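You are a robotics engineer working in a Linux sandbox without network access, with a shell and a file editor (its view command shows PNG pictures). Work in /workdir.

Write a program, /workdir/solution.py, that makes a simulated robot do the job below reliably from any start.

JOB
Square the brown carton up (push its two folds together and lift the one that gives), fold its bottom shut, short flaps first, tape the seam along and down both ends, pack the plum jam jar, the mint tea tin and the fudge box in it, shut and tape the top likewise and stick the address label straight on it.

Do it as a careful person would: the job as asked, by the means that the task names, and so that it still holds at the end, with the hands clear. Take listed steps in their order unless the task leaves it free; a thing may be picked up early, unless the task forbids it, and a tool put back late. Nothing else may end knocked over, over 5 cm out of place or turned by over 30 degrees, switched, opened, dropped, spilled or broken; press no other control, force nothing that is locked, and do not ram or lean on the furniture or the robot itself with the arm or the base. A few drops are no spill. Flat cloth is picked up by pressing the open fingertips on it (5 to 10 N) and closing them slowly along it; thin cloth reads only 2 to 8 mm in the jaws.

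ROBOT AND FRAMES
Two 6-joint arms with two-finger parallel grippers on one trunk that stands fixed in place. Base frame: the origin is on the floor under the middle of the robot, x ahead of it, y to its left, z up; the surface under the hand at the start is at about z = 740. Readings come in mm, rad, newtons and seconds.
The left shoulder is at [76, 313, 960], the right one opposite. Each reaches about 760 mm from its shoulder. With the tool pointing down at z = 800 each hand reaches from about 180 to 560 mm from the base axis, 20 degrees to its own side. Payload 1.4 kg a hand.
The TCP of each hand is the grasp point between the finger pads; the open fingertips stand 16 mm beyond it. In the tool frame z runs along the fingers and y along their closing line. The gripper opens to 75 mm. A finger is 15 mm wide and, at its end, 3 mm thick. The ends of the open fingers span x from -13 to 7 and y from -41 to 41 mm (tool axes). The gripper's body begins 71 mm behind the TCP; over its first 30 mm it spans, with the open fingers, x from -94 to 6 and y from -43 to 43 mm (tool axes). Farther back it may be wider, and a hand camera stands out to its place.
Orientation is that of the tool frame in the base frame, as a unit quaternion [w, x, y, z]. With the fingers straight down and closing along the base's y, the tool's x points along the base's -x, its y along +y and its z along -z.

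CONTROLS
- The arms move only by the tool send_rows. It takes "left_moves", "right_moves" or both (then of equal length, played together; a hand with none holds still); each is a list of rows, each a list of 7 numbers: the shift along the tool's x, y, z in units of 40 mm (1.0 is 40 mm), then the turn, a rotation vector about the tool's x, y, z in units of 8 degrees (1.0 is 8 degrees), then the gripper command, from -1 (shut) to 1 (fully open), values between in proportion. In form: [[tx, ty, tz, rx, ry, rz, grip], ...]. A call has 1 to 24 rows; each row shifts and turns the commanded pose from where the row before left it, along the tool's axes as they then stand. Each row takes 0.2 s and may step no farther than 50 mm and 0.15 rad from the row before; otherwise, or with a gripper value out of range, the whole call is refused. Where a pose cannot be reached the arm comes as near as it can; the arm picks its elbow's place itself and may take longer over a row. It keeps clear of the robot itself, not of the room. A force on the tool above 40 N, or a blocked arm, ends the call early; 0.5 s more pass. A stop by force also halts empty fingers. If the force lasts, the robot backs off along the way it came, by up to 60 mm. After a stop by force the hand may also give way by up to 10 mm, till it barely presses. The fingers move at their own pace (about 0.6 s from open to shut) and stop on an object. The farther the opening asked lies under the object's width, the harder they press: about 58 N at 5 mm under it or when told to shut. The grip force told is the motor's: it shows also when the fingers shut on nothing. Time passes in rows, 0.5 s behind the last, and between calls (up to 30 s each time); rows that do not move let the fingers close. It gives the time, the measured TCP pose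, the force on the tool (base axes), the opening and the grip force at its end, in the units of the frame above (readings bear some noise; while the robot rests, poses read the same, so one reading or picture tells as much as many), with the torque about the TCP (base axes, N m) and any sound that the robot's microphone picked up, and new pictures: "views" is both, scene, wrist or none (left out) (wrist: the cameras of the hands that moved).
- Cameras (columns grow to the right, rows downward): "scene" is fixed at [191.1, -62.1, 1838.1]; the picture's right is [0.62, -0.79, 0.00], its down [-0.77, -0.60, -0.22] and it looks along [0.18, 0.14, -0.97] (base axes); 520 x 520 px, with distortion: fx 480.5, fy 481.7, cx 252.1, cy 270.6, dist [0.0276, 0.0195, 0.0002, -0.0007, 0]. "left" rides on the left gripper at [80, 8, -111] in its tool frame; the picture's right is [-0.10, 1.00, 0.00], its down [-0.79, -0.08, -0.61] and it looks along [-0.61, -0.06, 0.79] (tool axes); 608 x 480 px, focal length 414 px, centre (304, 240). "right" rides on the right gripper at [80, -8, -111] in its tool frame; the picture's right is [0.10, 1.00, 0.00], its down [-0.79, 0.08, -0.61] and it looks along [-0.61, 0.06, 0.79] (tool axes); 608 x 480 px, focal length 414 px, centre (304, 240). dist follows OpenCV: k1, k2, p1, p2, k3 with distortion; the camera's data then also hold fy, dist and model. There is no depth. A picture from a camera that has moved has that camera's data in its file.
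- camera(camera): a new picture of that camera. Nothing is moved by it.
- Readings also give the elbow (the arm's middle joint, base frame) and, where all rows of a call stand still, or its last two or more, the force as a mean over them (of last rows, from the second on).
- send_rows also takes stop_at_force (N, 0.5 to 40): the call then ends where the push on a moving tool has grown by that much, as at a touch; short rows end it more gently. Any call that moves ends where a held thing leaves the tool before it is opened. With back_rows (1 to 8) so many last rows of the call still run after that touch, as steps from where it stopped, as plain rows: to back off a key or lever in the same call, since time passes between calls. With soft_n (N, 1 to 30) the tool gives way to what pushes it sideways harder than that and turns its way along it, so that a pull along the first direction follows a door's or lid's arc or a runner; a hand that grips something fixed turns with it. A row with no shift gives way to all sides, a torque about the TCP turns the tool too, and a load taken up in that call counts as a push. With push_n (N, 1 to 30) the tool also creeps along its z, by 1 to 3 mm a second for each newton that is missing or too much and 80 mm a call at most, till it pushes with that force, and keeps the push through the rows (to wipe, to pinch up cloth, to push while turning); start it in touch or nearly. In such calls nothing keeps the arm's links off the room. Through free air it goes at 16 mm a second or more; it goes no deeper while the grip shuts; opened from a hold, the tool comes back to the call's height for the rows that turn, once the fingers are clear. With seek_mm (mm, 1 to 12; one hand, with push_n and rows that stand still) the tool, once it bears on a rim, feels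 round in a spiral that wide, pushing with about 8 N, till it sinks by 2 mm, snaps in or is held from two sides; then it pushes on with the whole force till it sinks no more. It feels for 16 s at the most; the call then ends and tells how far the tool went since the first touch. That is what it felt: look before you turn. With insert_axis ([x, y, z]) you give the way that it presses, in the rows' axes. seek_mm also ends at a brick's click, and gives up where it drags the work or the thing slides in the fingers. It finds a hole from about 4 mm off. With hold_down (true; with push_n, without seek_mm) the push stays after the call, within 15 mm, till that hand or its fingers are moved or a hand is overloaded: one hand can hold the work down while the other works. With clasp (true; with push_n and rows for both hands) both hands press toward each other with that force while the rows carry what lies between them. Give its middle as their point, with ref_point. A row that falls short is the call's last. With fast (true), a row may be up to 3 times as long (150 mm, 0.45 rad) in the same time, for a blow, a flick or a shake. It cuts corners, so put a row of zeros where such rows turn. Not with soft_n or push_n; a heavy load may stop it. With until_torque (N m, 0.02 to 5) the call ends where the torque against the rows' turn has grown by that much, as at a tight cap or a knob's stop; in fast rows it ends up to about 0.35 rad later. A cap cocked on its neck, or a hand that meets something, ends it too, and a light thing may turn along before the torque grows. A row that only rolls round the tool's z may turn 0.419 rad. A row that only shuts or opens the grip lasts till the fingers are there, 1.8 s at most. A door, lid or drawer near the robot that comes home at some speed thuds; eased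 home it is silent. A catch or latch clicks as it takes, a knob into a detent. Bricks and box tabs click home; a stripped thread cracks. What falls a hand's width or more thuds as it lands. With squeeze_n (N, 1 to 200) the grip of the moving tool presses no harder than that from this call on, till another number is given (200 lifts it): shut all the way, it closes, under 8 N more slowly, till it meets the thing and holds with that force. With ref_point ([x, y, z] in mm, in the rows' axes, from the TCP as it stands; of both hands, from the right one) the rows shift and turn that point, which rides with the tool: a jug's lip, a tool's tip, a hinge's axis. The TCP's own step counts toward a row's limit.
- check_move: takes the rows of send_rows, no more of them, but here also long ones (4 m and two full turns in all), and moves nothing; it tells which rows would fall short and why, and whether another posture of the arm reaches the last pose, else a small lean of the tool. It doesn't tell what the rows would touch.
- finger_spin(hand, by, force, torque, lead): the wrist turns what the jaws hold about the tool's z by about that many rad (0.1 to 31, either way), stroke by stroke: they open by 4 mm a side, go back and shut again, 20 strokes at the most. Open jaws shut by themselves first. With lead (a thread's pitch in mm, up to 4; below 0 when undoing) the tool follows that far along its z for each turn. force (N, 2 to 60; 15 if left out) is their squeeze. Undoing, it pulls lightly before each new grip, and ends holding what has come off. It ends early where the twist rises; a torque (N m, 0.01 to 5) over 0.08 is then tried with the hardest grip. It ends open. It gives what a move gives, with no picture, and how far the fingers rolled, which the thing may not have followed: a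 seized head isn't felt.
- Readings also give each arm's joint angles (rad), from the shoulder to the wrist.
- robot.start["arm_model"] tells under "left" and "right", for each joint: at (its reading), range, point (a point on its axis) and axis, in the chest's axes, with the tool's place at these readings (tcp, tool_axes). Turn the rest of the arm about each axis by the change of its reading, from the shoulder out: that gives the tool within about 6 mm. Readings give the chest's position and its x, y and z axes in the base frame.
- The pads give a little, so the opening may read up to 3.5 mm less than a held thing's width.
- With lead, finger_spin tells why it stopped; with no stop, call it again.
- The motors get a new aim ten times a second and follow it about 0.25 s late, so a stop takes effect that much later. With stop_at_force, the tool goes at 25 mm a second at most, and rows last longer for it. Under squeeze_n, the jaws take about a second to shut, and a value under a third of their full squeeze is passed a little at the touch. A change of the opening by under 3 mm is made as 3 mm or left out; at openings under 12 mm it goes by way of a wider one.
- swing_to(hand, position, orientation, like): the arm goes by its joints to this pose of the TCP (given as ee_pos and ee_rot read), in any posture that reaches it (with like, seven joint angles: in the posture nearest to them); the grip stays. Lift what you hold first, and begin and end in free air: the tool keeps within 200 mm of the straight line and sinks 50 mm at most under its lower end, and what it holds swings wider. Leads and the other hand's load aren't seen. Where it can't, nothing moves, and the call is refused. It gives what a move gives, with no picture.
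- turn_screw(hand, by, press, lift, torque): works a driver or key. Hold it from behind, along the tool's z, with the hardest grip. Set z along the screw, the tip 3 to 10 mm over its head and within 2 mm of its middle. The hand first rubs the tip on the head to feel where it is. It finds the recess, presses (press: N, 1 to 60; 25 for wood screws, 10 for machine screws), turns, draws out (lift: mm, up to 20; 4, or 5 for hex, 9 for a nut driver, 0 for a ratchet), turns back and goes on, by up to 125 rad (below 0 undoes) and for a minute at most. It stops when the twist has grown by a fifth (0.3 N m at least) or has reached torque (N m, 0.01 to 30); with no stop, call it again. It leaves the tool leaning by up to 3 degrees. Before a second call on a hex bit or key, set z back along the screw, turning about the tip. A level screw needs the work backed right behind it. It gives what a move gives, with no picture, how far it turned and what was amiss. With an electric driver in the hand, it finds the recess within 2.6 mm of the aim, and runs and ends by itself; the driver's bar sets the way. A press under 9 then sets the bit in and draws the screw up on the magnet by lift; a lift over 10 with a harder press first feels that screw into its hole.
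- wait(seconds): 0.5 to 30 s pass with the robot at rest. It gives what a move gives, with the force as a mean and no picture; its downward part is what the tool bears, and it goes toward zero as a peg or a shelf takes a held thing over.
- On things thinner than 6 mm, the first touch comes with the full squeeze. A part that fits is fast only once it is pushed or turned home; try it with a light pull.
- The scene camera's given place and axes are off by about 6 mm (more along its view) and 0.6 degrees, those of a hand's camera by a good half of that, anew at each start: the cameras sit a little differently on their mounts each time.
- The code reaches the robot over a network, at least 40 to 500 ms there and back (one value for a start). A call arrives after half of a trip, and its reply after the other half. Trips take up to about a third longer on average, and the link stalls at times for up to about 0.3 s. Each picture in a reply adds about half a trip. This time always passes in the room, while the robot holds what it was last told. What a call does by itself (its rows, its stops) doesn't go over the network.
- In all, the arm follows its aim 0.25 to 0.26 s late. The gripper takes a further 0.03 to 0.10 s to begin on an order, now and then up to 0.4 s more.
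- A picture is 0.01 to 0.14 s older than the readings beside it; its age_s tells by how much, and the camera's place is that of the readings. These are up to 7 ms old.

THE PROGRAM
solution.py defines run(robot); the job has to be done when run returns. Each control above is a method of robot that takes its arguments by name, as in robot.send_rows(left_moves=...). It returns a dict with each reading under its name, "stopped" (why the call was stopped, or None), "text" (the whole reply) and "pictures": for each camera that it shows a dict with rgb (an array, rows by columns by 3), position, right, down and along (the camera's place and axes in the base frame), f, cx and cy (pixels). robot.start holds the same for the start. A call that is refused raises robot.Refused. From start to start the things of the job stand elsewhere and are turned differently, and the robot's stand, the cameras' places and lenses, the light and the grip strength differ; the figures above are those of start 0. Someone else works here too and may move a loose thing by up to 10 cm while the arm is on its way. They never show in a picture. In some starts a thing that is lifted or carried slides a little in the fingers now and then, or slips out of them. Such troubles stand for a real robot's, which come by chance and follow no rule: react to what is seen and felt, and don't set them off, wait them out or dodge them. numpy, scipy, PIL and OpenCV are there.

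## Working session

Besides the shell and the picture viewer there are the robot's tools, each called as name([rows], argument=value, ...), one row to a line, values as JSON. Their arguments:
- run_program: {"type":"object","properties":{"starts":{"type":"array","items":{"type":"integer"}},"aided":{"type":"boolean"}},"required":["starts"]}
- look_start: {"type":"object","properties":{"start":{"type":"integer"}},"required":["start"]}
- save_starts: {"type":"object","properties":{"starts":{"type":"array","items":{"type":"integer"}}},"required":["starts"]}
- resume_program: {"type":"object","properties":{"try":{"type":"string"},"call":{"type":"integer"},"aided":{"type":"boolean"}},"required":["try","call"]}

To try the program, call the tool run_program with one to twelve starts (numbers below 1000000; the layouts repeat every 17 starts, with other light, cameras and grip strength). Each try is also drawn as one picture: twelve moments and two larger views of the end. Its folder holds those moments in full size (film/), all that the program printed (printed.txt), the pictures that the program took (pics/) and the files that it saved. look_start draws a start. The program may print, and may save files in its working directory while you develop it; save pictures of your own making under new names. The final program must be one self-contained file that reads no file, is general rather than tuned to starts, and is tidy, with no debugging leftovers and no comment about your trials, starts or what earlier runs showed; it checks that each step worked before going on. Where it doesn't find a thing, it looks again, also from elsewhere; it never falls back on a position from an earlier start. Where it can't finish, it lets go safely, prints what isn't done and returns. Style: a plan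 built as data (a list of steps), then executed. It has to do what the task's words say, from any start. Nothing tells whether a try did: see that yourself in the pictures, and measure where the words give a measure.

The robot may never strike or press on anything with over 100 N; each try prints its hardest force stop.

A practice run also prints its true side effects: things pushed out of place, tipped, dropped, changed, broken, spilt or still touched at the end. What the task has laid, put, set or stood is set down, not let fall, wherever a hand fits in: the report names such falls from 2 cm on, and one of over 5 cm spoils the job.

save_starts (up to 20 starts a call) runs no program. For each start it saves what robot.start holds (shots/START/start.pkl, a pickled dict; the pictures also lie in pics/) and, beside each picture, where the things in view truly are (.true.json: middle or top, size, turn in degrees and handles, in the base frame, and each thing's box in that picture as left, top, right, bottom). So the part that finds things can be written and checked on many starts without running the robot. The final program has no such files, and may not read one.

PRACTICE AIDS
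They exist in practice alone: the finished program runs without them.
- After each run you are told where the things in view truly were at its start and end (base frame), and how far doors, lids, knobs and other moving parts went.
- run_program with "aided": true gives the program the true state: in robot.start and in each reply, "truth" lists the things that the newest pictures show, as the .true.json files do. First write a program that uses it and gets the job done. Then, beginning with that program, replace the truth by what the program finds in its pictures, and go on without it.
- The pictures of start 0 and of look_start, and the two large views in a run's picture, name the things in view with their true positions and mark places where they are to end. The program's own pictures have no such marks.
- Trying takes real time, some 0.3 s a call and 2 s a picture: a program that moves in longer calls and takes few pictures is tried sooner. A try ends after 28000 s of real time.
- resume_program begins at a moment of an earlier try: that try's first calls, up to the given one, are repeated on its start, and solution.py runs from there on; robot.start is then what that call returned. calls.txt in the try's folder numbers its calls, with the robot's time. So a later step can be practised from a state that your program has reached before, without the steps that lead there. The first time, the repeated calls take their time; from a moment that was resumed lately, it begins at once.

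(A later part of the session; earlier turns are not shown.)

run_program(starts=[170,171,173,174,176,177,178,179,180,182,184,185], aided=true)

```text
start 170: the program ran to its end; ended at 1676 s after 711 calls; force stops 0; side effects: none; picture: runs/099_start170/film.png
truly, at the start (base frame, mm): brown carton middle [376.0, 7.0, 742.0], turned -97.0 degrees; plum jam jar middle [562.0, 210.0, 778.0], turned 177.0 degrees; brown carton inside top [332.0, 12.0, 818.0], turned -97.0 degrees; mint tea tin middle [457.0, 216.0, 779.0], turned 177.0 degrees; fudge box middle [512.0, 298.0, 764.0], turned 179.0 degrees; address label middle [516.0, -343.0, 815.0], turned -106.0 degrees; brown carton back bottom flap middle [269.0, -131.0, 751.0], turned to 0.0 degrees (shut 90.0, open 0.0); brown carton front bottom flap middle [288.0, 18.0, 742.0], turned to 0.0 degrees (shut 90.0, open 0.0); brown carton left bottom flap middle [296.0, 52.0, 748.0], turned to 0.0 degrees (shut 90.0, open 0.0); brown carton back wall middle [357.0, -142.0, 751.0], turned to 178.0 degrees (shut 90.0, open 0.0); brown carton left wall middle [381.0, 41.0, 748.0], turned to 2.0 degrees (shut 90.0, open 0.0); brown carton back top flap middle [445.0, -153.0, 751.0], turned to 0.0 degrees (shut 90.0, open 0.0); brown carton front top flap middle [464.0, -5.0, 742.0], turned to 0.0 degrees (shut 90.0, open 0.0); brown carton left top flap middle [465.0, 31.0, 748.0], turned to 0.0 degrees (shut 90.0, open 0.0); gift tray middle [509.0, 253.0, 746.0], turned 177.0 degrees
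truly, at the end (base frame, mm): brown carton middle [468.0, 120.0, 792.0], turned -16.0 degrees; address label middle [443.0, 21.0, 845.0], turned -106.0 degrees; brown carton left top flap middle [377.0, 66.0, 839.0], turned to 90.0 degrees (shut 90.0, open 0.0); brown carton back top flap middle [438.0, 8.0, 843.0], turned to 90.3 degrees (shut 90.0, open 0.0); brown carton front top flap middle [457.0, 83.0, 843.0], turned to 90.3 degrees (shut 90.0, open 0.0); brown carton left wall middle [340.0, 76.0, 792.0], turned to 89.3 degrees (shut 90.0, open 0.0); brown carton back wall middle [428.0, -28.0, 792.0], turned to 90.7 degrees (shut 90.0, open 0.0); brown carton right top flap middle [518.0, 26.0, 839.0], turned to 89.9 degrees (shut 90.0, open 0.0); brown carton back bottom flap middle [438.0, 8.0, 742.0], turned to 90.0 degrees (shut 90.0, open 0.0); brown carton right wall middle [555.0, 16.0, 792.0], turned to 89.3 degrees (shut 90.0, open 0.0); gift tray middle [509.0, 253.0, 746.0], turned 177.0 degrees; label feeder middle [541.0, -350.0, 777.0], turned -106.0 degrees
truly, parts that move: brown carton back bottom flap turns from 90 (shut) to 0 (open) degrees: 0 at the start, -5.1 to 90.3 on the way, 90 at the end; brown carton front bottom flap turns from 90 (shut) to 0 (open) degrees: 0 at the start, 0 to 90.3 on the way, 90 at the end; brown carton left bottom flap turns from 90 (shut) to 0 (open) degrees: 0 at the start, 0 to 105.8 on the way, 89.8 at the end; brown carton back wall turns from 90 (shut) to 0 (open) degrees: 178 at the start, 45 to 178 on the way, 90.7 at the end; brown carton left wall turns from 90 (shut) to 0 (open) degrees: 2 at the start, 2 to 135 on the way, 89.3 at the end; brown carton back top flap turns from 90 (shut) to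 0 (open) degrees: 0 at the start, -3.2 to 90.3 on the way, 90.3 at the end; brown carton front top flap turns from 90 (shut) to 0 (open) degrees: 0 at the start, 0 to 90.3 on the way, 90.3 at the end; brown carton left top flap turns from 90 (shut) to 0 (open) degrees: 0 at the start, 0 to 162 on the way, 90 at the end

start 171: the program ran to its end; ended at 1494 s after 733 calls; force stops 1, the hardest at 40 N; side effects: none; picture: runs/099_start171/film.png
truly, at the start (base frame, mm): brown carton middle [375.0, 33.0, 742.0], turned -79.0 degrees; plum jam jar middle [619.0, 331.0, 778.0], turned -176.0 degrees; brown carton inside top [331.0, 24.0, 818.0], turned -79.0 degrees; mint tea tin middle [515.0, 325.0, 779.0], turned -176.0 degrees; fudge box middle [559.0, 413.0, 764.0], turned -174.0 degrees; address label middle [470.0, -307.0, 815.0], turned -81.0 degrees; blue tape gun middle [428.0, -498.0, 769.0], turned 15.0 degrees; label feeder middle [495.0, -303.0, 777.0], turned -81.0 degrees; brown carton right bottom flap middle [327.0, -165.0, 744.0], turned to -0.0 degrees (shut 90.0, open 0.0); brown carton back bottom flap middle [317.0, -131.0, 751.0], turned to 0.0 degrees (shut 90.0, open 0.0); brown carton right wall middle [411.0, -149.0, 744.0], turned to 2.0 degrees (shut 90.0, open 0.0); brown carton back wall middle [404.0, -114.0, 751.0], turned to 178.0 degrees (shut 90.0, open 0.0); brown carton back top flap middle [491.0, -97.0, 751.0], turned to 0.0 degrees (shut 90.0, open 0.0); gift tray middle [562.0, 368.0, 746.0], turned -176.0 degrees
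truly, at the end (base frame, mm): brown carton middle [440.0, 168.0, 792.0], turned -5.0 degrees; address label middle [431.0, 68.0, 845.0], turned -95.0 degrees; brown carton left top flap middle [360.0, 98.0, 839.0], turned to 90.0 degrees (shut 90.0, open 0.0); brown carton back top flap middle [430.0, 53.0, 843.0], turned to 90.3 degrees (shut 90.0, open 0.0); brown carton front top flap middle [436.0, 130.0, 843.0], turned to 90.3 degrees (shut 90.0, open 0.0); brown carton back wall middle [427.0, 15.0, 792.0], turned to 90.2 degrees (shut 90.0, open 0.0); brown carton left wall middle [322.0, 101.0, 792.0], turned to 89.8 degrees (shut 90.0, open 0.0); brown carton right top flap middle [506.0, 85.0, 839.0], turned to 90.0 degrees (shut 90.0, open 0.0); brown carton right wall middle [544.0, 81.0, 792.0], turned to 89.8 degrees (shut 90.0, open 0.0); label feeder middle [496.0, -303.0, 777.0], turned -81.0 degrees; gift tray middle [562.0, 368.0, 746.0], turned -176.0 degrees
truly, parts that move: brown carton right bottom flap turns from 90 (shut) to 0 (open) degrees: -0 at the start, -0.7 to 163.3 on the way, 89.7 at the end; brown carton back bottom flap turns from 90 (shut) to 0 (open) degrees: 0 at the start, -5 to 90.3 on the way, 90 at the end; brown carton right wall turns from 90 (shut) to 0 (open) degrees: 2 at the start, 2 to 135 on the way, 89.8 at the end; brown carton back wall turns from 90 (shut) to 0 (open) degrees: 178 at the start, 45 to 178 on the way, 90.2 at the end; brown carton back top flap turns from 90 (shut) to 0 (open) degrees: 0 at the start, -2.3 to 90.3 on the way, 90.3 at the end; brown carton left top flap turns from 90 (shut) to 0 (open) degrees: 0 at the start, 0 to 159.5 on the way, 90 at the end; brown carton left wall turns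 from 90 (shut) to 0 (open) degrees: 2 at the start, 2 to 135 on the way, 89.8 at the end; brown carton front top flap turns from 90 (shut) to 0 (open) degrees: 0 at the start, -0.3 to 90.3 on the way, 90.3 at the end

start 173: the program ran to its end; ended at 1470 s after 699 calls; force stops 0; side effects: none; picture: runs/099_start173/film.png
truly, at the start (base frame, mm): brown carton middle [466.0, 23.0, 742.0], turned -114.0 degrees; plum jam jar middle [590.0, 258.0, 778.0], turned 178.0 degrees; brown carton inside top [426.0, 41.0, 818.0], turned -114.0 degrees; mint tea tin middle [485.0, 262.0, 779.0], turned 178.0 degrees; fudge box middle [538.0, 345.0, 764.0], turned -180.0 degrees; address label middle [534.0, -308.0, 815.0], turned -95.0 degrees; brown carton back bottom flap middle [324.0, -78.0, 751.0], turned to 0.0 degrees (shut 90.0, open 0.0); brown carton back wall middle [405.0, -114.0, 751.0], turned to 178.0 degrees (shut 90.0, open 0.0); brown carton front bottom flap middle [385.0, 59.0, 742.0], turned to 0.0 degrees (shut 90.0, open 0.0); brown carton left bottom flap middle [403.0, 90.0, 748.0], turned to 0.0 degrees (shut 90.0, open 0.0); brown carton back top flap middle [486.0, -150.0, 751.0], turned to 0.0 degrees (shut 90.0, open 0.0); brown carton left wall middle [481.0, 55.0, 748.0], turned to 2.0 degrees (shut 90.0, open 0.0); brown carton front top flap middle [547.0, -14.0, 742.0], turned to 0.0 degrees (shut 90.0, open 0.0); brown carton left top flap middle [558.0, 20.0, 748.0], turned to 0.0 degrees (shut 90.0, open 0.0); label feeder middle [560.0, -310.0, 777.0], turned -95.0 degrees; gift tray middle [536.0, 300.0, 746.0], turned 178.0 degrees
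truly, at the end (base frame, mm): brown carton middle [459.0, 146.0, 792.0], turned -13.0 degrees; address label middle [434.0, 44.0, 845.0], turned -103.0 degrees; brown carton left top flap middle [371.0, 88.0, 839.0], turned to 90.0 degrees (shut 90.0, open 0.0); brown carton back top flap middle [435.0, 33.0, 843.0], turned to 90.3 degrees (shut 90.0, open 0.0); brown carton front top flap middle [450.0, 109.0, 843.0], turned to 90.3 degrees (shut 90.0, open 0.0); brown carton left wall middle [334.0, 96.0, 792.0], turned to 89.0 degrees (shut 90.0, open 0.0); brown carton back wall middle [427.0, -4.0, 792.0], turned to 91.0 degrees (shut 90.0, open 0.0); brown carton right top flap middle [514.0, 54.0, 839.0], turned to 90.0 degrees (shut 90.0, open 0.0); brown carton back bottom flap middle [435.0, 33.0, 742.0], turned to 90.0 degrees (shut 90.0, open 0.0); brown carton right wall middle [552.0, 46.0, 792.0], turned to 89.0 degrees (shut 90.0, open 0.0); gift tray middle [536.0, 300.0, 746.0], turned 178.0 degrees; label feeder middle [560.0, -310.0, 777.0], turned -95.0 degrees
truly, parts that move: brown carton back bottom flap turns from 90 (shut) to 0 (open) degrees: 0 at the start, -5.1 to 90.3 on the way, 90 at the end; brown carton back wall turns from 90 (shut) to 0 (open) degrees: 178 at the start, 45 to 178 on the way, 91 at the end; brown carton front bottom flap turns from 90 (shut) to 0 (open) degrees: 0 at the start, 0 to 90.3 on the way, 90 at the end; brown carton left bottom flap turns from 90 (shut) to 0 (open) degrees: 0 at the start, 0 to 107.9 on the way, 89.7 at the end; brown carton back top flap turns from 90 (shut) to 0 (open) degrees: 0 at the start, -3.4 to 90.3 on the way, 90.3 at the end; brown carton left wall turns from 90 (shut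) to 0 (open) degrees: 2 at the start, 2 to 135 on the way, 89 at the end; brown carton front top flap turns from 90 (shut) to 0 (open) degrees: 0 at the start, 0 to 90.3 on the way, 90.3 at the end; brown carton left top flap turns from 90 (shut) to 0 (open) degrees: 0 at the start, 0 to 161.4 on the way, 90 at the end

start 174: the program ran to its end; ended at 1796 s after 801 calls; force stops 0; side effects: none; picture: runs/099_start174/film.png
truly, at the start (base frame, mm): brown carton middle [400.0, 92.0, 742.0], turned -92.0 degrees; plum jam jar middle [444.0, 467.0, 778.0], turned -49.0 degrees; brown carton inside top [356.0, 94.0, 818.0], turned -92.0 degrees; mint tea tin middle [513.0, 389.0, 779.0], turned -49.0 degrees; fudge box middle [416.0, 370.0, 764.0], turned -47.0 degrees; address label middle [465.0, -257.0, 815.0], turned -78.0 degrees; brown carton back bottom flap middle [306.0, -54.0, 751.0], turned to 0.0 degrees (shut 90.0, open 0.0); brown carton right bottom flap middle [308.0, -90.0, 744.0], turned to -0.0 degrees (shut 90.0, open 0.0); brown carton back wall middle [395.0, -58.0, 751.0], turned to 178.0 degrees (shut 90.0, open 0.0); brown carton front bottom flap middle [311.0, 95.0, 742.0], turned to 0.0 degrees (shut 90.0, open 0.0); brown carton left bottom flap middle [317.0, 130.0, 748.0], turned to 0.0 degrees (shut 90.0, open 0.0); brown carton right wall middle [393.0, -93.0, 744.0], turned to 2.0 degrees (shut 90.0, open 0.0); brown carton left wall middle [402.0, 127.0, 748.0], turned to 2.0 degrees (shut 90.0, open 0.0); brown carton back top flap middle [483.0, -61.0, 751.0], turned to 0.0 degrees (shut 90.0, open 0.0); brown carton front top flap middle [489.0, 89.0, 742.0], turned to 0.0 degrees (shut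 90.0, open 0.0); brown carton left top flap middle [486.0, 124.0, 748.0], turned to 0.0 degrees (shut 90.0, open 0.0)
truly, at the end (base frame, mm): brown carton middle [466.0, 148.0, 792.0], turned -16.0 degrees; address label middle [443.0, 50.0, 845.0], turned -105.0 degrees; brown carton left top flap middle [375.0, 93.0, 839.0], turned to 90.0 degrees (shut 90.0, open 0.0); brown carton back top flap middle [436.0, 36.0, 843.0], turned to 90.3 degrees (shut 90.0, open 0.0); brown carton front top flap middle [456.0, 111.0, 843.0], turned to 90.3 degrees (shut 90.0, open 0.0); brown carton left wall middle [338.0, 103.0, 792.0], turned to 89.7 degrees (shut 90.0, open 0.0); brown carton back wall middle [426.0, -1.0, 792.0], turned to 90.3 degrees (shut 90.0, open 0.0); brown carton right top flap middle [517.0, 54.0, 839.0], turned to 89.9 degrees (shut 90.0, open 0.0); brown carton back bottom flap middle [436.0, 36.0, 742.0], turned to 90.0 degrees (shut 90.0, open 0.0); label feeder middle [490.0, -251.0, 777.0], turned -78.0 degrees; brown carton right wall middle [554.0, 44.0, 792.0], turned to 89.7 degrees (shut 90.0, open 0.0); gift tray middle [450.0, 400.0, 746.0], turned -49.0 degrees; blue tape gun middle [357.0, -448.0, 769.0], turned -3.0 degrees
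truly, parts that move: brown carton back bottom flap turns from 90 (shut) to 0 (open) degrees: 0 at the start, -5.5 to 90.3 on the way, 90 at the end; brown carton right bottom flap turns from 90 (shut) to 0 (open) degrees: -0 at the start, -0 to 162.4 on the way, 89.7 at the end; brown carton back wall turns from 90 (shut) to 0 (open) degrees: 178 at the start, 45 to 178 on the way, 90.3 at the end; brown carton front bottom flap turns from 90 (shut) to 0 (open) degrees: 0 at the start, -1.7 to 90.3 on the way, 90.3 at the end; brown carton left bottom flap turns from 90 (shut) to 0 (open) degrees: 0 at the start, 0 to 90 on the way, 89.7 at the end; brown carton right wall turns from 90 (shut) to 0 (open) degrees: 2 at the start, 2 to 135 on the way, 89.7 at the end; brown carton left wall turns from 90 (shut) to 0 (open) degrees: 2 at the start, 2 to 135 on the way, 89.7 at the end; brown carton back top flap turns from 90 (shut) to 0 (open) degrees: 0 at the start, -9.6 to 90.3 on the way, 90.3 at the end

start 176: the program ran to its end; ended at 1971 s after 799 calls; force stops 0; side effects: none; picture: runs/099_start176/film.png
truly, at the start (base frame, mm): plum jam jar middle [514.0, 402.0, 778.0], turned 101.0 degrees; brown carton inside top [393.0, 178.0, 818.0], turned -96.0 degrees; mint tea tin middle [494.0, 505.0, 779.0], turned 101.0 degrees; fudge box middle [587.0, 472.0, 764.0], turned 103.0 degrees; address label middle [535.0, -198.0, 815.0], turned -97.0 degrees; brown carton back bottom flap middle [332.0, 34.0, 751.0], turned to 0.0 degrees (shut 90.0, open 0.0); brown carton back wall middle [421.0, 24.0, 751.0], turned to 178.0 degrees (shut 90.0, open 0.0); brown carton front bottom flap middle [349.0, 183.0, 742.0], turned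 to 0.0 degrees (shut 90.0, open 0.0); brown carton left bottom flap middle [357.0, 217.0, 748.0], turned to 0.0 degrees (shut 90.0, open 0.0); brown carton back top flap middle [509.0, 14.0, 751.0], turned to 0.0 degrees (shut 90.0, open 0.0); brown carton left wall middle [441.0, 208.0, 748.0], turned to 2.0 degrees (shut 90.0, open 0.0); brown carton front top flap middle [526.0, 163.0, 742.0], turned to 0.0 degrees (shut 90.0, open 0.0); brown carton left top flap middle [525.0, 199.0, 748.0], turned to 0.0 degrees (shut 90.0, open 0.0); label feeder middle [561.0, -201.0, 777.0], turned -97.0 degrees; gift tray middle [543.0, 463.0, 746.0], turned 101.0 degrees
truly, at the end (base frame, mm): brown carton middle [470.0, 145.0, 792.0], turned -10.0 degrees; address label middle [454.0, 45.0, 845.0], turned -100.0 degrees; brown carton left top flap middle [384.0, 83.0, 839.0], turned to 90.0 degrees (shut 90.0, open 0.0); brown carton back top flap middle [450.0, 32.0, 843.0], turned to 90.2 degrees (shut 90.0, open 0.0); brown carton front top flap middle [464.0, 108.0, 843.0], turned to 90.3 degrees (shut 90.0, open 0.0); brown carton back wall middle [444.0, -6.0, 792.0], turned to 90.2 degrees (shut 90.0, open 0.0); brown carton left wall middle [347.0, 89.0, 792.0], turned to 89.8 degrees (shut 90.0, open 0.0); brown carton right top flap middle [529.0, 57.0, 839.0], turned to 89.9 degrees (shut 90.0, open 0.0); label feeder middle [561.0, -201.0, 777.0], turned -97.0 degrees; brown carton right wall middle [567.0, 50.0, 792.0], turned to 89.8 degrees (shut 90.0, open 0.0); blue tape gun middle [443.0, -378.0, 769.0], turned -11.0 degrees; gift tray middle [543.0, 464.0, 746.0], turned 101.0 degrees
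truly, parts that move: brown carton back bottom flap turns from 90 (shut) to 0 (open) degrees: 0 at the start, -4.5 to 90.3 on the way, 90 at the end; brown carton back wall turns from 90 (shut) to 0 (open) degrees: 178 at the start, 45 to 178 on the way, 90.2 at the end; brown carton front bottom flap turns from 90 (shut) to 0 (open) degrees: 0 at the start, 0 to 90.3 on the way, 90 at the end; brown carton left bottom flap turns from 90 (shut) to 0 (open) degrees: 0 at the start, 0 to 106.2 on the way, 89.7 at the end; brown carton back top flap turns from 90 (shut) to 0 (open) degrees: 0 at the start, -1.9 to 90.3 on the way, 90.2 at the end; brown carton left wall turns from 90 (shut) to 0 (open) degrees: 2 at the start, 2 to 135 on the way, 89.8 at the end; brown carton front top flap turns from 90 (shut) to 0 (open) degrees: 0 at the start, -3.3 to 90.3 on the way, 90.3 at the end; brown carton left top flap turns from 90 (shut) to 0 (open) degrees: 0 at the start, 0 to 160.4 on the way, 90 at the end

start 177: the program ran to its end; ended at 1506 s after 724 calls; force stops 0; side effects: none; picture: runs/099_start177/film.png
truly, at the start (base frame, mm): brown carton middle [521.0, 78.0, 742.0], turned -70.0 degrees; plum jam jar middle [443.0, 323.0, 778.0], turned 57.0 degrees; brown carton inside top [480.0, 63.0, 818.0], turned -70.0 degrees; mint tea tin middle [499.0, 412.0, 779.0], turned 57.0 degrees; fudge box middle [544.0, 324.0, 764.0], turned 59.0 degrees; address label middle [559.0, -257.0, 815.0], turned -98.0 degrees; brown carton left bottom flap middle [430.0, 82.0, 748.0], turned to 0.0 degrees (shut 90.0, open 0.0); gift tray middle [506.0, 348.0, 746.0], turned 57.0 degrees; brown carton front bottom flap middle [438.0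, 47.0, 742.0], turned to 0.0 degrees (shut 90.0, open 0.0); brown carton left wall middle [509.0, 111.0, 748.0], turned to 2.0 degrees (shut 90.0, open 0.0); brown carton back bottom flap middle [490.0, -93.0, 751.0], turned to 0.0 degrees (shut 90.0, open 0.0); brown carton right bottom flap middle [506.0, -125.0, 744.0], turned to -0.0 degrees (shut 90.0, open 0.0); brown carton left top flap middle [589.0, 141.0, 748.0], turned to 0.0 degrees (shut 90.0, open 0.0); brown carton back wall middle [574.0, -62.0, 751.0], turned to 178.0 degrees (shut 90.0, open 0.0); brown carton front top flap middle [605.0, 109.0, 742.0], turned to 0.0 degrees (shut 90.0, open 0.0); label feeder middle [585.0, -260.0, 777.0], turned -98.0 degrees
truly, at the end (base frame, mm): brown carton middle [487.0, 114.0, 792.0], turned -14.0 degrees; address label middle [461.0, 15.0, 845.0], turned -104.0 degrees; brown carton left top flap middle [398.0, 57.0, 839.0], turned to 90.0 degrees (shut 90.0, open 0.0); brown carton back top flap middle [460.0, 1.0, 843.0], turned to 90.3 degrees (shut 90.0, open 0.0); brown carton front top flap middle [478.0, 77.0, 843.0], turned to 90.3 degrees (shut 90.0, open 0.0); brown carton left wall middle [360.0, 66.0, 792.0], turned to 89.6 degrees (shut 90.0, open 0.0); brown carton back wall middle [451.0, -36.0, 792.0], turned to 90.4 degrees (shut 90.0, open 0.0); brown carton right top flap middle [541.0, 21.0, 839.0], turned to 90.0 degrees (shut 90.0, open 0.0); brown carton left bottom flap middle [398.0, 57.0, 745.0], turned to 89.7 degrees (shut 90.0, open 0.0); brown carton right wall middle [578.0, 12.0, 792.0], turned to 89.6 degrees (shut 90.0, open 0.0); label feeder middle [585.0, -260.0, 777.0], turned -98.0 degrees; gift tray middle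 [506.0, 348.0, 746.0], turned 57.0 degrees
truly, parts that move: brown carton left bottom flap turns from 90 (shut) to 0 (open) degrees: 0 at the start, 0 to 116.6 on the way, 89.7 at the end; brown carton front bottom flap turns from 90 (shut) to 0 (open) degrees: 0 at the start, 0 to 90.3 on the way, 90 at the end; brown carton left wall turns from 90 (shut) to 0 (open) degrees: 2 at the start, 2 to 135 on the way, 89.6 at the end; brown carton back bottom flap turns from 90 (shut) to 0 (open) degrees: 0 at the start, -4.6 to 90.3 on the way, 90 at the end; brown carton right bottom flap turns from 90 (shut) to 0 (open) degrees: -0 at the start, -0.7 to 164.3 on the way, 89.7 at the end; brown carton left top flap turns from 90 (shut) to 0 (open) degrees: 0 at the start, 0 to 158.9 on the way, 90 at the end; brown carton back wall turns from 90 (shut) to 0 (open) degrees: 178 at the start, 45 to 178 on the way, 90.4 at the end; brown carton front top flap turns from 90 (shut) to 0 (open) degrees: 0 at the start, -1.9 to 90.3 on the way, 90.3 at the end

start 178: the program ran to its end; ended at 1514 s after 730 calls; force stops 0; side effects: none; picture: runs/099_start178/film.png
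truly, at the start (base frame, mm): brown carton middle [382.0, 91.0, 742.0], turned -75.0 degrees; plum jam jar middle [616.0, 450.0, 778.0], turned -108.0 degrees; brown carton inside top [339.0, 79.0, 818.0], turned -75.0 degrees; mint tea tin middle [583.0, 350.0, 779.0], turned -108.0 degrees; fudge box middle [518.0, 424.0, 764.0], turned -106.0 degrees; address label middle [537.0, -268.0, 815.0], turned -85.0 degrees; brown carton back bottom flap middle [336.0, -77.0, 751.0], turned to 0.0 degrees (shut 90.0, open 0.0); brown carton front bottom flap middle [296.0, 67.0, 742.0], turned to 0.0 degrees (shut 90.0, open 0.0); brown carton left bottom flap middle [290.0, 102.0, 748.0], turned to 0.0 degrees (shut 90.0, open 0.0); brown carton back wall middle [421.0, -54.0, 751.0], turned to 178.0 degrees (shut 90.0, open 0.0); brown carton left wall middle [372.0, 125.0, 748.0], turned to 2.0 degrees (shut 90.0, open 0.0); brown carton left top flap middle [454.0, 147.0, 748.0], turned to 0.0 degrees (shut 90.0, open 0.0); brown carton back top flap middle [507.0, -30.0, 751.0], turned to 0.0 degrees (shut 90.0, open 0.0); brown carton front top flap middle [467.0, 114.0, 742.0], turned to 0.0 degrees (shut 90.0, open 0.0); gift tray middle [561.0, 410.0, 746.0], turned -108.0 degrees; label feeder middle [563.0, -266.0, 777.0], turned -85.0 degrees
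truly, at the end (base frame, mm): brown carton middle [468.0, 145.0, 792.0], turned -10.0 degrees; address label middle [453.0, 42.0, 845.0], turned -101.0 degrees; brown carton left top flap middle [382.0, 83.0, 839.0], turned to 90.0 degrees (shut 90.0, open 0.0); brown carton back top flap middle [447.0, 31.0, 843.0], turned to 90.3 degrees (shut 90.0, open 0.0); brown carton front top flap middle [461.0, 107.0, 843.0], turned to 90.3 degrees (shut 90.0, open 0.0); brown carton left wall middle [344.0, 89.0, 792.0], turned to 89.8 degrees (shut 90.0, open 0.0); brown carton back wall middle [440.0, -6.0, 792.0], turned to 90.2 degrees (shut 90.0, open 0.0); brown carton right top flap middle [527.0, 56.0, 839.0], turned to 89.9 degrees (shut 90.0, open 0.0); brown carton back bottom flap middle [447.0, 31.0, 742.0], turned to 90.0 degrees (shut 90.0, open 0.0); brown carton right wall middle [564.0, 49.0, 792.0], turned to 89.8 degrees (shut 90.0, open 0.0); label feeder middle [563.0, -266.0, 777.0], turned -85.0 degrees; gift tray middle [561.0, 410.0, 746.0], turned -108.0 degrees; blue tape gun middle [432.0, -434.0, 769.0], turned -5.0 degrees
truly, parts that move: brown carton back bottom flap turns from 90 (shut) to 0 (open) degrees: 0 at the start, -4.5 to 90.3 on the way, 90 at the end; brown carton front bottom flap turns from 90 (shut) to 0 (open) degrees: 0 at the start, 0 to 90.3 on the way, 90 at the end; brown carton left bottom flap turns from 90 (shut) to 0 (open) degrees: 0 at the start, 0 to 108.6 on the way, 89.7 at the end; brown carton back wall turns from 90 (shut) to 0 (open) degrees: 178 at the start, 45 to 178 on the way, 90.2 at the end; brown carton left wall turns from 90 (shut) to 0 (open) degrees: 2 at the start, 2 to 135 on the way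, 89.8 at the end; brown carton left top flap turns from 90 (shut) to 0 (open) degrees: 0 at the start, 0 to 162.8 on the way, 90 at the end; brown carton back top flap turns from 90 (shut) to 0 (open) degrees: 0 at the start, -0.5 to 90.3 on the way, 90.3 at the end; brown carton front top flap turns from 90 (shut) to 0 (open) degrees: 0 at the start, -2.4 to 90.3 on the way, 90.3 at the end

start 179: the program ran to its end; ended at 1601 s after 744 calls; force stops 0; side effects: none; picture: runs/099_start179/film.png
truly, at the start (base frame, mm): brown carton middle [355.0, 100.0, 742.0], turned -90.0 degrees; plum jam jar middle [471.0, 364.0, 778.0], turned 102.0 degrees; brown carton inside top [310.0, 100.0, 818.0], turned -90.0 degrees; mint tea tin middle [450.0, 467.0, 779.0], turned 102.0 degrees; fudge box middle [543.0, 435.0, 764.0], turned 104.0 degrees; address label middle [424.0, -255.0, 815.0], turned -90.0 degrees; brown carton back bottom flap middle [266.0, -50.0, 751.0], turned to 0.0 degrees (shut 90.0, open 0.0); brown carton front bottom flap middle [266.0, 100.0, 742.0], turned to 0.0 degrees (shut 90.0, open 0.0); brown carton back wall middle [355.0, -50.0, 751.0], turned to 178.0 degrees (shut 90.0, open 0.0); brown carton left bottom flap middle [270.0, 135.0, 748.0], turned to 0.0 degrees (shut 90.0, open 0.0); brown carton left wall middle [355.0, 135.0, 748.0], turned to 2.0 degrees (shut 90.0, open 0.0); brown carton back top flap middle [444.0, -50.0, 751.0], turned to 0.0 degrees (shut 90.0, open 0.0); brown carton front top flap middle [444.0, 100.0, 742.0], turned to 0.0 degrees (shut 90.0, open 0.0); brown carton left top flap middle [440.0, 135.0, 748.0], turned to 0.0 degrees (shut 90.0, open 0.0); gift tray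 middle [499.0, 426.0, 746.0], turned 102.0 degrees; label feeder middle [450.0, -255.0, 777.0], turned -90.0 degrees
truly, at the end (base frame, mm): brown carton middle [454.0, 146.0, 792.0], turned -12.0 degrees; address label middle [434.0, 45.0, 845.0], turned -101.0 degrees; brown carton left top flap middle [367.0, 86.0, 839.0], turned to 90.0 degrees (shut 90.0, open 0.0); brown carton back top flap middle [432.0, 33.0, 843.0], turned to 90.3 degrees (shut 90.0, open 0.0); brown carton front top flap middle [446.0, 109.0, 843.0], turned to 90.3 degrees (shut 90.0, open 0.0); brown carton left wall middle [330.0, 93.0, 792.0], turned to 89.3 degrees (shut 90.0, open 0.0); brown carton back wall middle [425.0, -5.0, 792.0], turned to 90.7 degrees (shut 90.0, open 0.0); brown carton right top flap middle [511.0, 56.0, 839.0], turned to 89.9 degrees (shut 90.0, open 0.0); brown carton left bottom flap middle [367.0, 86.0, 745.0], turned to 89.7 degrees (shut 90.0, open 0.0); label feeder middle [450.0, -255.0, 777.0], turned -90.0 degrees; brown carton right wall middle [549.0, 48.0, 792.0], turned to 89.3 degrees (shut 90.0, open 0.0); gift tray middle [499.0, 426.0, 746.0], turned 102.0 degrees; blue tape gun middle [398.0, -406.0, 769.0], turned 0.0 degrees; carton leaflet middle [730.0, -95.0, 873.0], turned -90.0 degrees
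truly, parts that move: brown carton back bottom flap turns from 90 (shut) to 0 (open) degrees: 0 at the start, -4.7 to 90.3 on the way, 90 at the end; brown carton front bottom flap turns from 90 (shut) to 0 (open) degrees: 0 at the start, 0 to 90.2 on the way, 90 at the end; brown carton back wall turns from 90 (shut) to 0 (open) degrees: 178 at the start, 45 to 178 on the way, 90.7 at the end; brown carton left bottom flap turns from 90 (shut) to 0 (open) degrees: 0 at the start, 0 to 105.2 on the way, 89.7 at the end; brown carton left wall turns from 90 (shut) to 0 (open) degrees: 2 at the start, 2 to 135 on the way, 89.3 at the end; brown carton back top flap turns from 90 (shut) to 0 (open) degrees: 0 at the start, -9.2 to 90.3 on the way, 90.3 at the end; brown carton front top flap turns from 90 (shut) to 0 (open) degrees: 0 at the start, -4.4 to 90.3 on the way, 90.3 at the end; brown carton left top flap turns from 90 (shut) to 0 (open) degrees: 0 at the start, 0 to 159.8 on the way, 90 at the end

start 180: the program ran to its end; ended at 1802 s after 731 calls; force stops 0; side effects: none; picture: runs/099_start180/film.png
truly, at the start (base frame, mm): brown carton middle [449.0, 54.0, 742.0], turned -93.0 degrees; plum jam jar middle [568.0, 406.0, 778.0], turned -66.0 degrees; brown carton inside top [404.0, 57.0, 818.0], turned -93.0 degrees; mint tea tin middle [611.0, 310.0, 779.0], turned -66.0 degrees; fudge box middle [513.0, 320.0, 764.0], turned -64.0 degrees; address label middle [485.0, -311.0, 815.0], turned -96.0 degrees; brown carton back bottom flap middle [352.0, -91.0, 751.0], turned to 0.0 degrees (shut 90.0, open 0.0); brown carton front bottom flap middle [360.0, 59.0, 742.0], turned to 0.0 degrees (shut 90.0, open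 0.0); brown carton left bottom flap middle [366.0, 94.0, 748.0], turned to 0.0 degrees (shut 90.0, open 0.0); brown carton back wall middle [441.0, -95.0, 751.0], turned to 178.0 degrees (shut 90.0, open 0.0); brown carton left wall middle [451.0, 89.0, 748.0], turned to 2.0 degrees (shut 90.0, open 0.0); brown carton back top flap middle [530.0, -100.0, 751.0], turned to 0.0 degrees (shut 90.0, open 0.0); brown carton front top flap middle [538.0, 50.0, 742.0], turned to 0.0 degrees (shut 90.0, open 0.0); brown carton left top flap middle [536.0, 85.0, 748.0], turned to 0.0 degrees (shut 90.0, open 0.0); label feeder middle [511.0, -314.0, 777.0], turned -96.0 degrees
truly, at the end (base frame, mm): brown carton middle [502.0, 140.0, 792.0], turned -19.0 degrees; address label middle [468.0, 40.0, 845.0], turned -109.0 degrees; brown carton left top flap middle [407.0, 91.0, 839.0], turned to 89.9 degrees (shut 90.0, open 0.0); brown carton back top flap middle [464.0, 31.0, 843.0], turned to 90.2 degrees (shut 90.0, open 0.0); brown carton left wall middle [371.0, 103.0, 792.0], turned to 89.9 degrees (shut 90.0, open 0.0); brown carton front top flap middle [489.0, 104.0, 843.0], turned to 90.2 degrees (shut 90.0, open 0.0); brown carton back wall middle [452.0, -6.0, 792.0], turned to 90.1 degrees (shut 90.0, open 0.0); brown carton right top flap middle [547.0, 44.0, 839.0], turned to 89.9 degrees (shut 90.0, open 0.0); brown carton left bottom flap middle [407.0, 91.0, 745.0], turned to 89.7 degrees (shut 90.0, open 0.0); brown carton right wall middle [583.0, 31.0, 792.0], turned to 89.9 degrees (shut 90.0, open 0.0); label feeder middle [511.0, -314.0, 777.0], turned -96.0 degrees; gift tray middle [554.0, 339.0, 746.0], turned -66.0 degrees
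truly, parts that move: brown carton back bottom flap turns from 90 (shut) to 0 (open) degrees: 0 at the start, -4.9 to 90.3 on the way, 90 at the end; brown carton front bottom flap turns from 90 (shut) to 0 (open) degrees: 0 at the start, 0 to 90.3 on the way, 90 at the end; brown carton left bottom flap turns from 90 (shut) to 0 (open) degrees: 0 at the start, -0.3 to 104.5 on the way, 89.7 at the end; brown carton back wall turns from 90 (shut) to 0 (open) degrees: 178 at the start, 45 to 178 on the way, 90.1 at the end; brown carton left wall turns from 90 (shut) to 0 (open) degrees: 2 at the start, 2 to 135 on the way, 89.9 at the end; brown carton back top flap turns from 90 (shut) to 0 (open) degrees: 0 at the start, -7.9 to 90.3 on the way, 90.2 at the end; brown carton front top flap turns from 90 (shut) to 0 (open) degrees: 0 at the start, -1 to 90.3 on the way, 90.2 at the end; brown carton left top flap turns from 90 (shut) to 0 (open) degrees: 0 at the start, 0 to 161.1 on the way, 89.9 at the end

start 182: the program ran to its end; ended at 1792 s after 810 calls; force stops 0; side effects: none; picture: runs/099_start182/film.png
truly, at the start (base frame, mm): brown carton middle [477.0, 86.0, 742.0], turned -82.0 degrees; plum jam jar middle [600.0, 461.0, 778.0], turned -44.0 degrees; brown carton inside top [433.0, 80.0, 818.0], turned -82.0 degrees; mint tea tin middle [676.0, 388.0, 779.0], turned -44.0 degrees; fudge box middle [581.0, 362.0, 764.0], turned -42.0 degrees; address label middle [524.0, -250.0, 815.0], turned -97.0 degrees; brown carton back bottom flap middle [409.0, -75.0, 751.0], turned to 0.0 degrees (shut 90.0, open 0.0); brown carton front bottom flap middle [389.0, 74.0, 742.0], turned to 0.0 degrees (shut 90.0, open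 0.0); brown carton left bottom flap middle [388.0, 109.0, 748.0], turned to 0.0 degrees (shut 90.0, open 0.0); brown carton back wall middle [497.0, -63.0, 751.0], turned to 178.0 degrees (shut 90.0, open 0.0); brown carton left wall middle [472.0, 121.0, 748.0], turned to 2.0 degrees (shut 90.0, open 0.0); brown carton back top flap middle [585.0, -51.0, 751.0], turned to 0.0 degrees (shut 90.0, open 0.0); brown carton front top flap middle [565.0, 98.0, 742.0], turned to 0.0 degrees (shut 90.0, open 0.0); brown carton left top flap middle [557.0, 132.0, 748.0], turned to 0.0 degrees (shut 90.0, open 0.0); label feeder middle [550.0, -254.0, 777.0], turned -97.0 degrees
truly, at the end (base frame, mm): brown carton middle [440.0, 84.0, 792.0], turned 16.0 degrees; address label middle [524.0, -250.0, 815.0], turned -97.0 degrees; blue tape gun middle [497.0, -419.0, 769.0], turned 2.0 degrees; brown carton front top flap middle [448.0, 55.0, 867.0], turned to 51.5 degrees (shut 90.0, open 0.0); label feeder middle [550.0, -254.0, 777.0], turned -97.0 degrees; brown carton back top flap middle [475.0, -37.0, 870.0], turned to 46.1 degrees (shut 90.0, open 0.0); brown carton left top flap middle [391.0, -11.0, 841.0], turned to 87.1 degrees (shut 90.0, open 0.0); brown carton left wall middle [354.0, -22.0, 792.0], turned to 89.9 degrees (shut 90.0, open 0.0); brown carton back wall middle [483.0, -64.0, 792.0], turned to 90.1 degrees (shut 90.0, open 0.0)
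truly, parts that move: brown carton back bottom flap turns from 90 (shut) to 0 (open) degrees: 0 at the start, -4.8 to 90.3 on the way, 90 at the end; brown carton front bottom flap turns from 90 (shut) to 0 (open) degrees: 0 at the start, 0 to 90.3 on the way, 90 at the end; brown carton left bottom flap turns from 90 (shut) to 0 (open) degrees: 0 at the start, 0 to 102.5 on the way, 89.7 at the end; brown carton back wall turns from 90 (shut) to 0 (open) degrees: 178 at the start, 45 to 178 on the way, 90.1 at the end; brown carton left wall turns from 90 (shut) to 0 (open) degrees: 2 at the start, 2 to 135 on the way, 89.9 at the end; brown carton back top flap turns from 90 (shut) to 0 (open) degrees: 0 at the start, -1.1 to 89.4 on the way, 46.1 at the end; brown carton front top flap turns from 90 (shut) to 0 (open) degrees: 0 at the start, 0 to 90.3 on the way, 51.5 at the end; brown carton left top flap turns from 90 (shut) to 0 (open) degrees: 0 at the start, 0 to 156.1 on the way, 87.1 at the end

start 184: the program ran to its end; ended at 1479 s after 629 calls; force stops 0; side effects: none; picture: runs/099_start184/film.png
truly, at the start (base frame, mm): brown carton middle [319.0, 164.0, 742.0], turned -99.0 degrees; plum jam jar middle [442.0, 366.0, 778.0], turned 87.0 degrees; brown carton inside top [275.0, 171.0, 818.0], turned -99.0 degrees; mint tea tin middle [449.0, 470.0, 779.0], turned 87.0 degrees; fudge box middle [531.0, 415.0, 764.0], turned 89.0 degrees; address label middle [461.0, -262.0, 815.0], turned -76.0 degrees; brown carton back wall middle [295.0, 16.0, 751.0], turned to 178.0 degrees (shut 90.0, open 0.0); brown carton back bottom flap middle [207.0, 30.0, 751.0], turned to 0.0 degrees (shut 90.0, open 0.0); brown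 carton back top flap middle [383.0, 2.0, 751.0], turned to 0.0 degrees (shut 90.0, open 0.0); brown carton front bottom flap middle [231.0, 178.0, 742.0], turned to 0.0 degrees (shut 90.0, open 0.0); brown carton left wall middle [324.0, 199.0, 748.0], turned to 2.0 degrees (shut 90.0, open 0.0); brown carton left bottom flap middle [240.0, 212.0, 748.0], turned to 0.0 degrees (shut 90.0, open 0.0); brown carton front top flap middle [406.0, 150.0, 742.0], turned to 0.0 degrees (shut 90.0, open 0.0); brown carton left top flap middle [408.0, 185.0, 748.0], turned to 0.0 degrees (shut 90.0, open 0.0); label feeder middle [486.0, -255.0, 777.0], turned -76.0 degrees; gift tray middle [486.0, 418.0, 746.0], turned 87.0 degrees
truly, at the end (base frame, mm): brown carton middle [405.0, 38.0, 792.0], turned 12.0 degrees; mint tea tin middle [512.0, -56.0, 782.0], turned 92.0 degrees; fudge box middle [434.0, -36.0, 766.0], turned -168.0 degrees; address label middle [461.0, -262.0, 815.0], turned -76.0 degrees; blue tape gun middle [377.0, -465.0, 769.0], turned -11.0 degrees; brown carton back top flap middle [431.0, -85.0, 869.0], turned to 47.0 degrees (shut 90.0, open 0.0); label feeder middle [486.0, -255.0, 777.0], turned -76.0 degrees; brown carton left top flap middle [349.0, -53.0, 841.0], turned to 87.7 degrees (shut 90.0, open 0.0); gift tray middle [486.0, 418.0, 746.0], turned 87.0 degrees; brown carton back wall middle [437.0, -113.0, 792.0], turned to 90.1 degrees (shut 90.0, open 0.0); brown carton front top flap middle [411.0, 10.0, 869.0], turned to 47.1 degrees (shut 90.0, open 0.0); brown carton left wall middle [312.0, -61.0, 792.0], turned to 89.9 degrees (shut 90.0, open 0.0)
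truly, parts that move: brown carton back wall turns from 90 (shut) to 0 (open) degrees: 178 at the start, 45 to 178 on the way, 90.1 at the end; brown carton back bottom flap turns from 90 (shut) to 0 (open) degrees: 0 at the start, -4.4 to 90.3 on the way, 90 at the end; brown carton back top flap turns from 90 (shut) to 0 (open) degrees: 0 at the start, -2.4 to 90.3 on the way, 47 at the end; brown carton front bottom flap turns from 90 (shut) to 0 (open) degrees: 0 at the start, 0 to 90.3 on the way, 90 at the end; brown carton left wall turns from 90 (shut) to 0 (open) degrees: 2 at the start, 2 to 135 on the way, 89.9 at the end; brown carton left bottom flap turns from 90 (shut) to 0 (open) degrees: 0 at the start, 0 to 114.2 on the way, 89.8 at the end; brown carton front top flap turns from 90 (shut) to 0 (open) degrees: 0 at the start, -1.3 to 90.3 on the way, 47.1 at the end; brown carton left top flap turns from 90 (shut) to 0 (open) degrees: 0 at the start, 0 to 162.4 on the way, 87.7 at the end

start 185: the program ran to its end; ended at 1187 s after 530 calls; force stops 0; side effects: none; picture: runs/099_start185/film.png
truly, at the start (base frame, mm): brown carton middle [354.0, 110.0, 742.0], turned -110.0 degrees; plum jam jar middle [383.0, 449.0, 778.0], turned -59.0 degrees; brown carton inside top [312.0, 126.0, 818.0], turned -110.0 degrees; mint tea tin middle [438.0, 359.0, 779.0], turned -59.0 degrees; fudge box middle [339.0, 357.0, 764.0], turned -57.0 degrees; address label middle [405.0, -262.0, 815.0], turned -97.0 degrees; blue tape gun middle [313.0, -430.0, 769.0], turned -8.0 degrees; label feeder middle [431.0, -265.0, 777.0], turned -97.0 degrees; gift tray middle [377.0, 381.0, 746.0], turned -59.0 degrees; brown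 carton right top flap middle [371.0, -93.0, 744.0], turned to -0.0 degrees (shut 90.0, open 0.0); brown carton right wall middle [291.0, -64.0, 744.0], turned to 2.0 degrees (shut 90.0, open 0.0); brown carton back top flap middle [386.0, -61.0, 751.0], turned to 0.0 degrees (shut 90.0, open 0.0); brown carton back wall middle [303.0, -31.0, 751.0], turned to 178.0 degrees (shut 90.0, open 0.0); brown carton left bottom flap middle [286.0, 172.0, 748.0], turned to 0.0 degrees (shut 90.0, open 0.0); brown carton back bottom flap middle [219.0, 0.0, 751.0], turned to 0.0 degrees (shut 90.0, open 0.0)
truly, at the end (base frame, mm): brown carton middle [448.0, 117.0, 866.0], turned 166.0 degrees; plum jam jar middle [383.0, 449.0, 778.0], turned -59.0 degrees; brown carton inside top [429.0, 42.0, 911.0], turned 166.0 degrees; mint tea tin middle [438.0, 359.0, 779.0], turned -59.0 degrees; fudge box middle [339.0, 357.0, 764.0], turned -57.0 degrees; address label middle [405.0, -262.0, 815.0], turned -97.0 degrees; blue tape gun middle [320.0, -420.0, 769.0], turned -10.0 degrees; brown carton right bottom flap middle [356.0, 59.0, 913.0], turned to 90.0 degrees (shut 90.0, open 0.0); label feeder middle [431.0, -265.0, 777.0], turned -97.0 degrees; brown carton front bottom flap middle [438.0, 79.0, 917.0], turned to 90.3 degrees (shut 90.0, open 0.0); gift tray middle [377.0, 381.0, 746.0], turned -59.0 degrees; brown carton right wall middle [319.0, 69.0, 866.0], turned to 89.1 degrees (shut 90.0, open 0.0); brown carton back bottom flap middle [418.0, 5.0, 917.0], turned to 90.2 degrees (shut 90.0, open 0.0); brown carton back wall middle [408.0, -32.0, 866.0], turned to 90.9 degrees (shut 90.0, open 0.0); brown carton front top flap middle [448.0, 117.0, 778.0],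 turned to -0.2 degrees (shut 90.0, open 0.0); brown carton right top flap middle [319.0, 69.0, 782.0], turned to -0.0 degrees (shut 90.0, open 0.0)
truly, parts that move: brown carton right top flap turns from 90 (shut) to 0 (open) degrees: -0 at the start, -0 to -0 on the way, -0 at the end; brown carton right wall turns from 90 (shut) to 0 (open) degrees: 2 at the start, 2 to 135 on the way, 89.1 at the end; brown carton back top flap turns from 90 (shut) to 0 (open) degrees: 0 at the start, -1.3 to 2.5 on the way, 0.9 at the end; brown carton back wall turns from 90 (shut) to 0 (open) degrees: 178 at the start, 45 to 178 on the way, 90.9 at the end; brown carton left bottom flap turns from 90 (shut) to 0 (open) degrees: 0 at the start, 0 to 105.9 on the way, 90 at the end; brown carton back bottom flap turns from 90 (shut) to 0 (open) degrees: 0 at the start, -4.9 to 90.3 on the way, 90.2 at the end; brown carton left wall turns from 90 (shut) to 0 (open) degrees: 2 at the start, 2 to 135 on the way, 89.1 at the end; brown carton left top flap turns from 90 (shut) to 0 (open) degrees: 0 at the start, 0 to 0.4 on the way, 0.4 at the end
```

```bash
cd /workdir; tools/t 99; grep -h felt runs/099*/out.txt | tr -s ' \n' ' ' | cut -c1-600
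```

```text
## 170 (L0) DONE
13: NOTE 323 heard: rip, rip, snap
27: NOTE 635 heard: snap
## 171 (L1) DONE
13: NOTE 315 heard: snap
19: the plum jam jar met something on its way into the carton
20: NOTE 492 left hand out of reach, approached as far as the arm can: row 1 (row 1: the arm can'
27: NOTE 641 heard: snap
30: STOP 694 2 (right hand): the force on the tool passed its limit at 40 N (the readings are fr
30: the fingers missed the label
## 173 (L3) DONE
13: NOTE 307 heard: snap
20: NOTE 466 the left forearm leant on something, up to 5 N
20: NOTE 467 the left forearm leant on something, up to 7 N
20: NOTE 468 the left forearm leant on something, up to 7 N
20: NOTE 469 the left forearm leant on something, up to 7 N
27: NOTE 619 heard: snap
## 174 (L4) DONE
13: NOTE 414 heard: snap
27: NOTE 725 heard: snap
## 176 (L6) DONE
13: NOTE 321 heard: snap
19: the plum jam jar met something on its way into the carton
27: NOTE 723 heard: snap
## 177 (L7) DONE
13: NOTE 334 heard: snap
17: no room or reach for the right hand
27: NOTE 647 heard: snap
## 178 (L8) DONE
0: the left arm cannot reach
13: NOTE 343 heard: snap
27: NOTE 653 heard: snap
## 179 (L9) DONE
13: NOTE 326 heard: snap
17: no room or reach for the right hand
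27: NOTE 668 heard: snap
## 180 (L10) DONE
13: NOTE 339 heard: snap
27: NOTE 652 heard: snap, rip, snap, rip, snap, rip, snap, rip
## 182 (L12) LEFT OFF bring the top within the tape gun's reach no room or reach fo
13: NOTE 317 heard: snap
14: NOTE 333 right hand out of reach, approached as far as the arm can: row 1 (row 1: the arm can
27: NOTE 658 heard: rip, snap
27: the strip did not run in one piece
27: tape does not show
27: NOTE 707 heard: rip, snap
27: the strip did not run in one piece
27: tape does not show
27: the strip did not run in one piece
27: tape does not show
26: no room or reach for the hands
26: NOTE 789 right hand out of reach, approached as far as the arm can: row 1 (row 1: the arm can
## 184 (L14) LEFT OFF bring the top within the tape gun's reach no room or reach fo
5: NOTE 123 left hand out of reach, approached as far as the arm can: row 16 (row 16: the arm wo
5: NOTE 128 left hand out of reach, approached as far as the arm can: row 9 (row 9: the arm woul
5: the arm fell short of its way
13: NOTE 334 heard: rip, snap
26: no room or reach for the hands
## 185 (L15) LEFT OFF tape the bottom the strip did not run in one piece
4: the left arm cannot reach
13: the gun slipped out of the fingers
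13: NOTE 328 heard: snap, rip
13: NOTE 333 heard: snap, rip
13: NOTE 340 heard: snap
13: the strip did not run in one piece
13: tape does not show
13: NOTE 376 heard: snap, rip, rip
13: NOTE 388 heard: snap
13: the strip did not run in one piece
13: no room or reach for the right hand
13: NOTE 480 heard: snap, rip, rip
13: NOTE 492 heard: snap
13: the strip did not run in one piece
 felt 5.5 3.0 felt 3.9 felt 3.0 2.8 felt 2.9 felt 4.4 2.7 felt 4.4 felt 1.7 3.0 felt 2.1 felt 3.1 felt 1.3 5.7 felt 0.8 felt 4.7 2.3 felt 3.2 felt 3.3 1.9 felt 1.5 felt 3.7 4.3 felt 2.8 felt 1.4 5.2 felt 1.3 felt 1.6 -0.7 felt 3.0 felt 2.9 3.9 felt 3.1 felt 3.0 3.3 felt 2.6 
```

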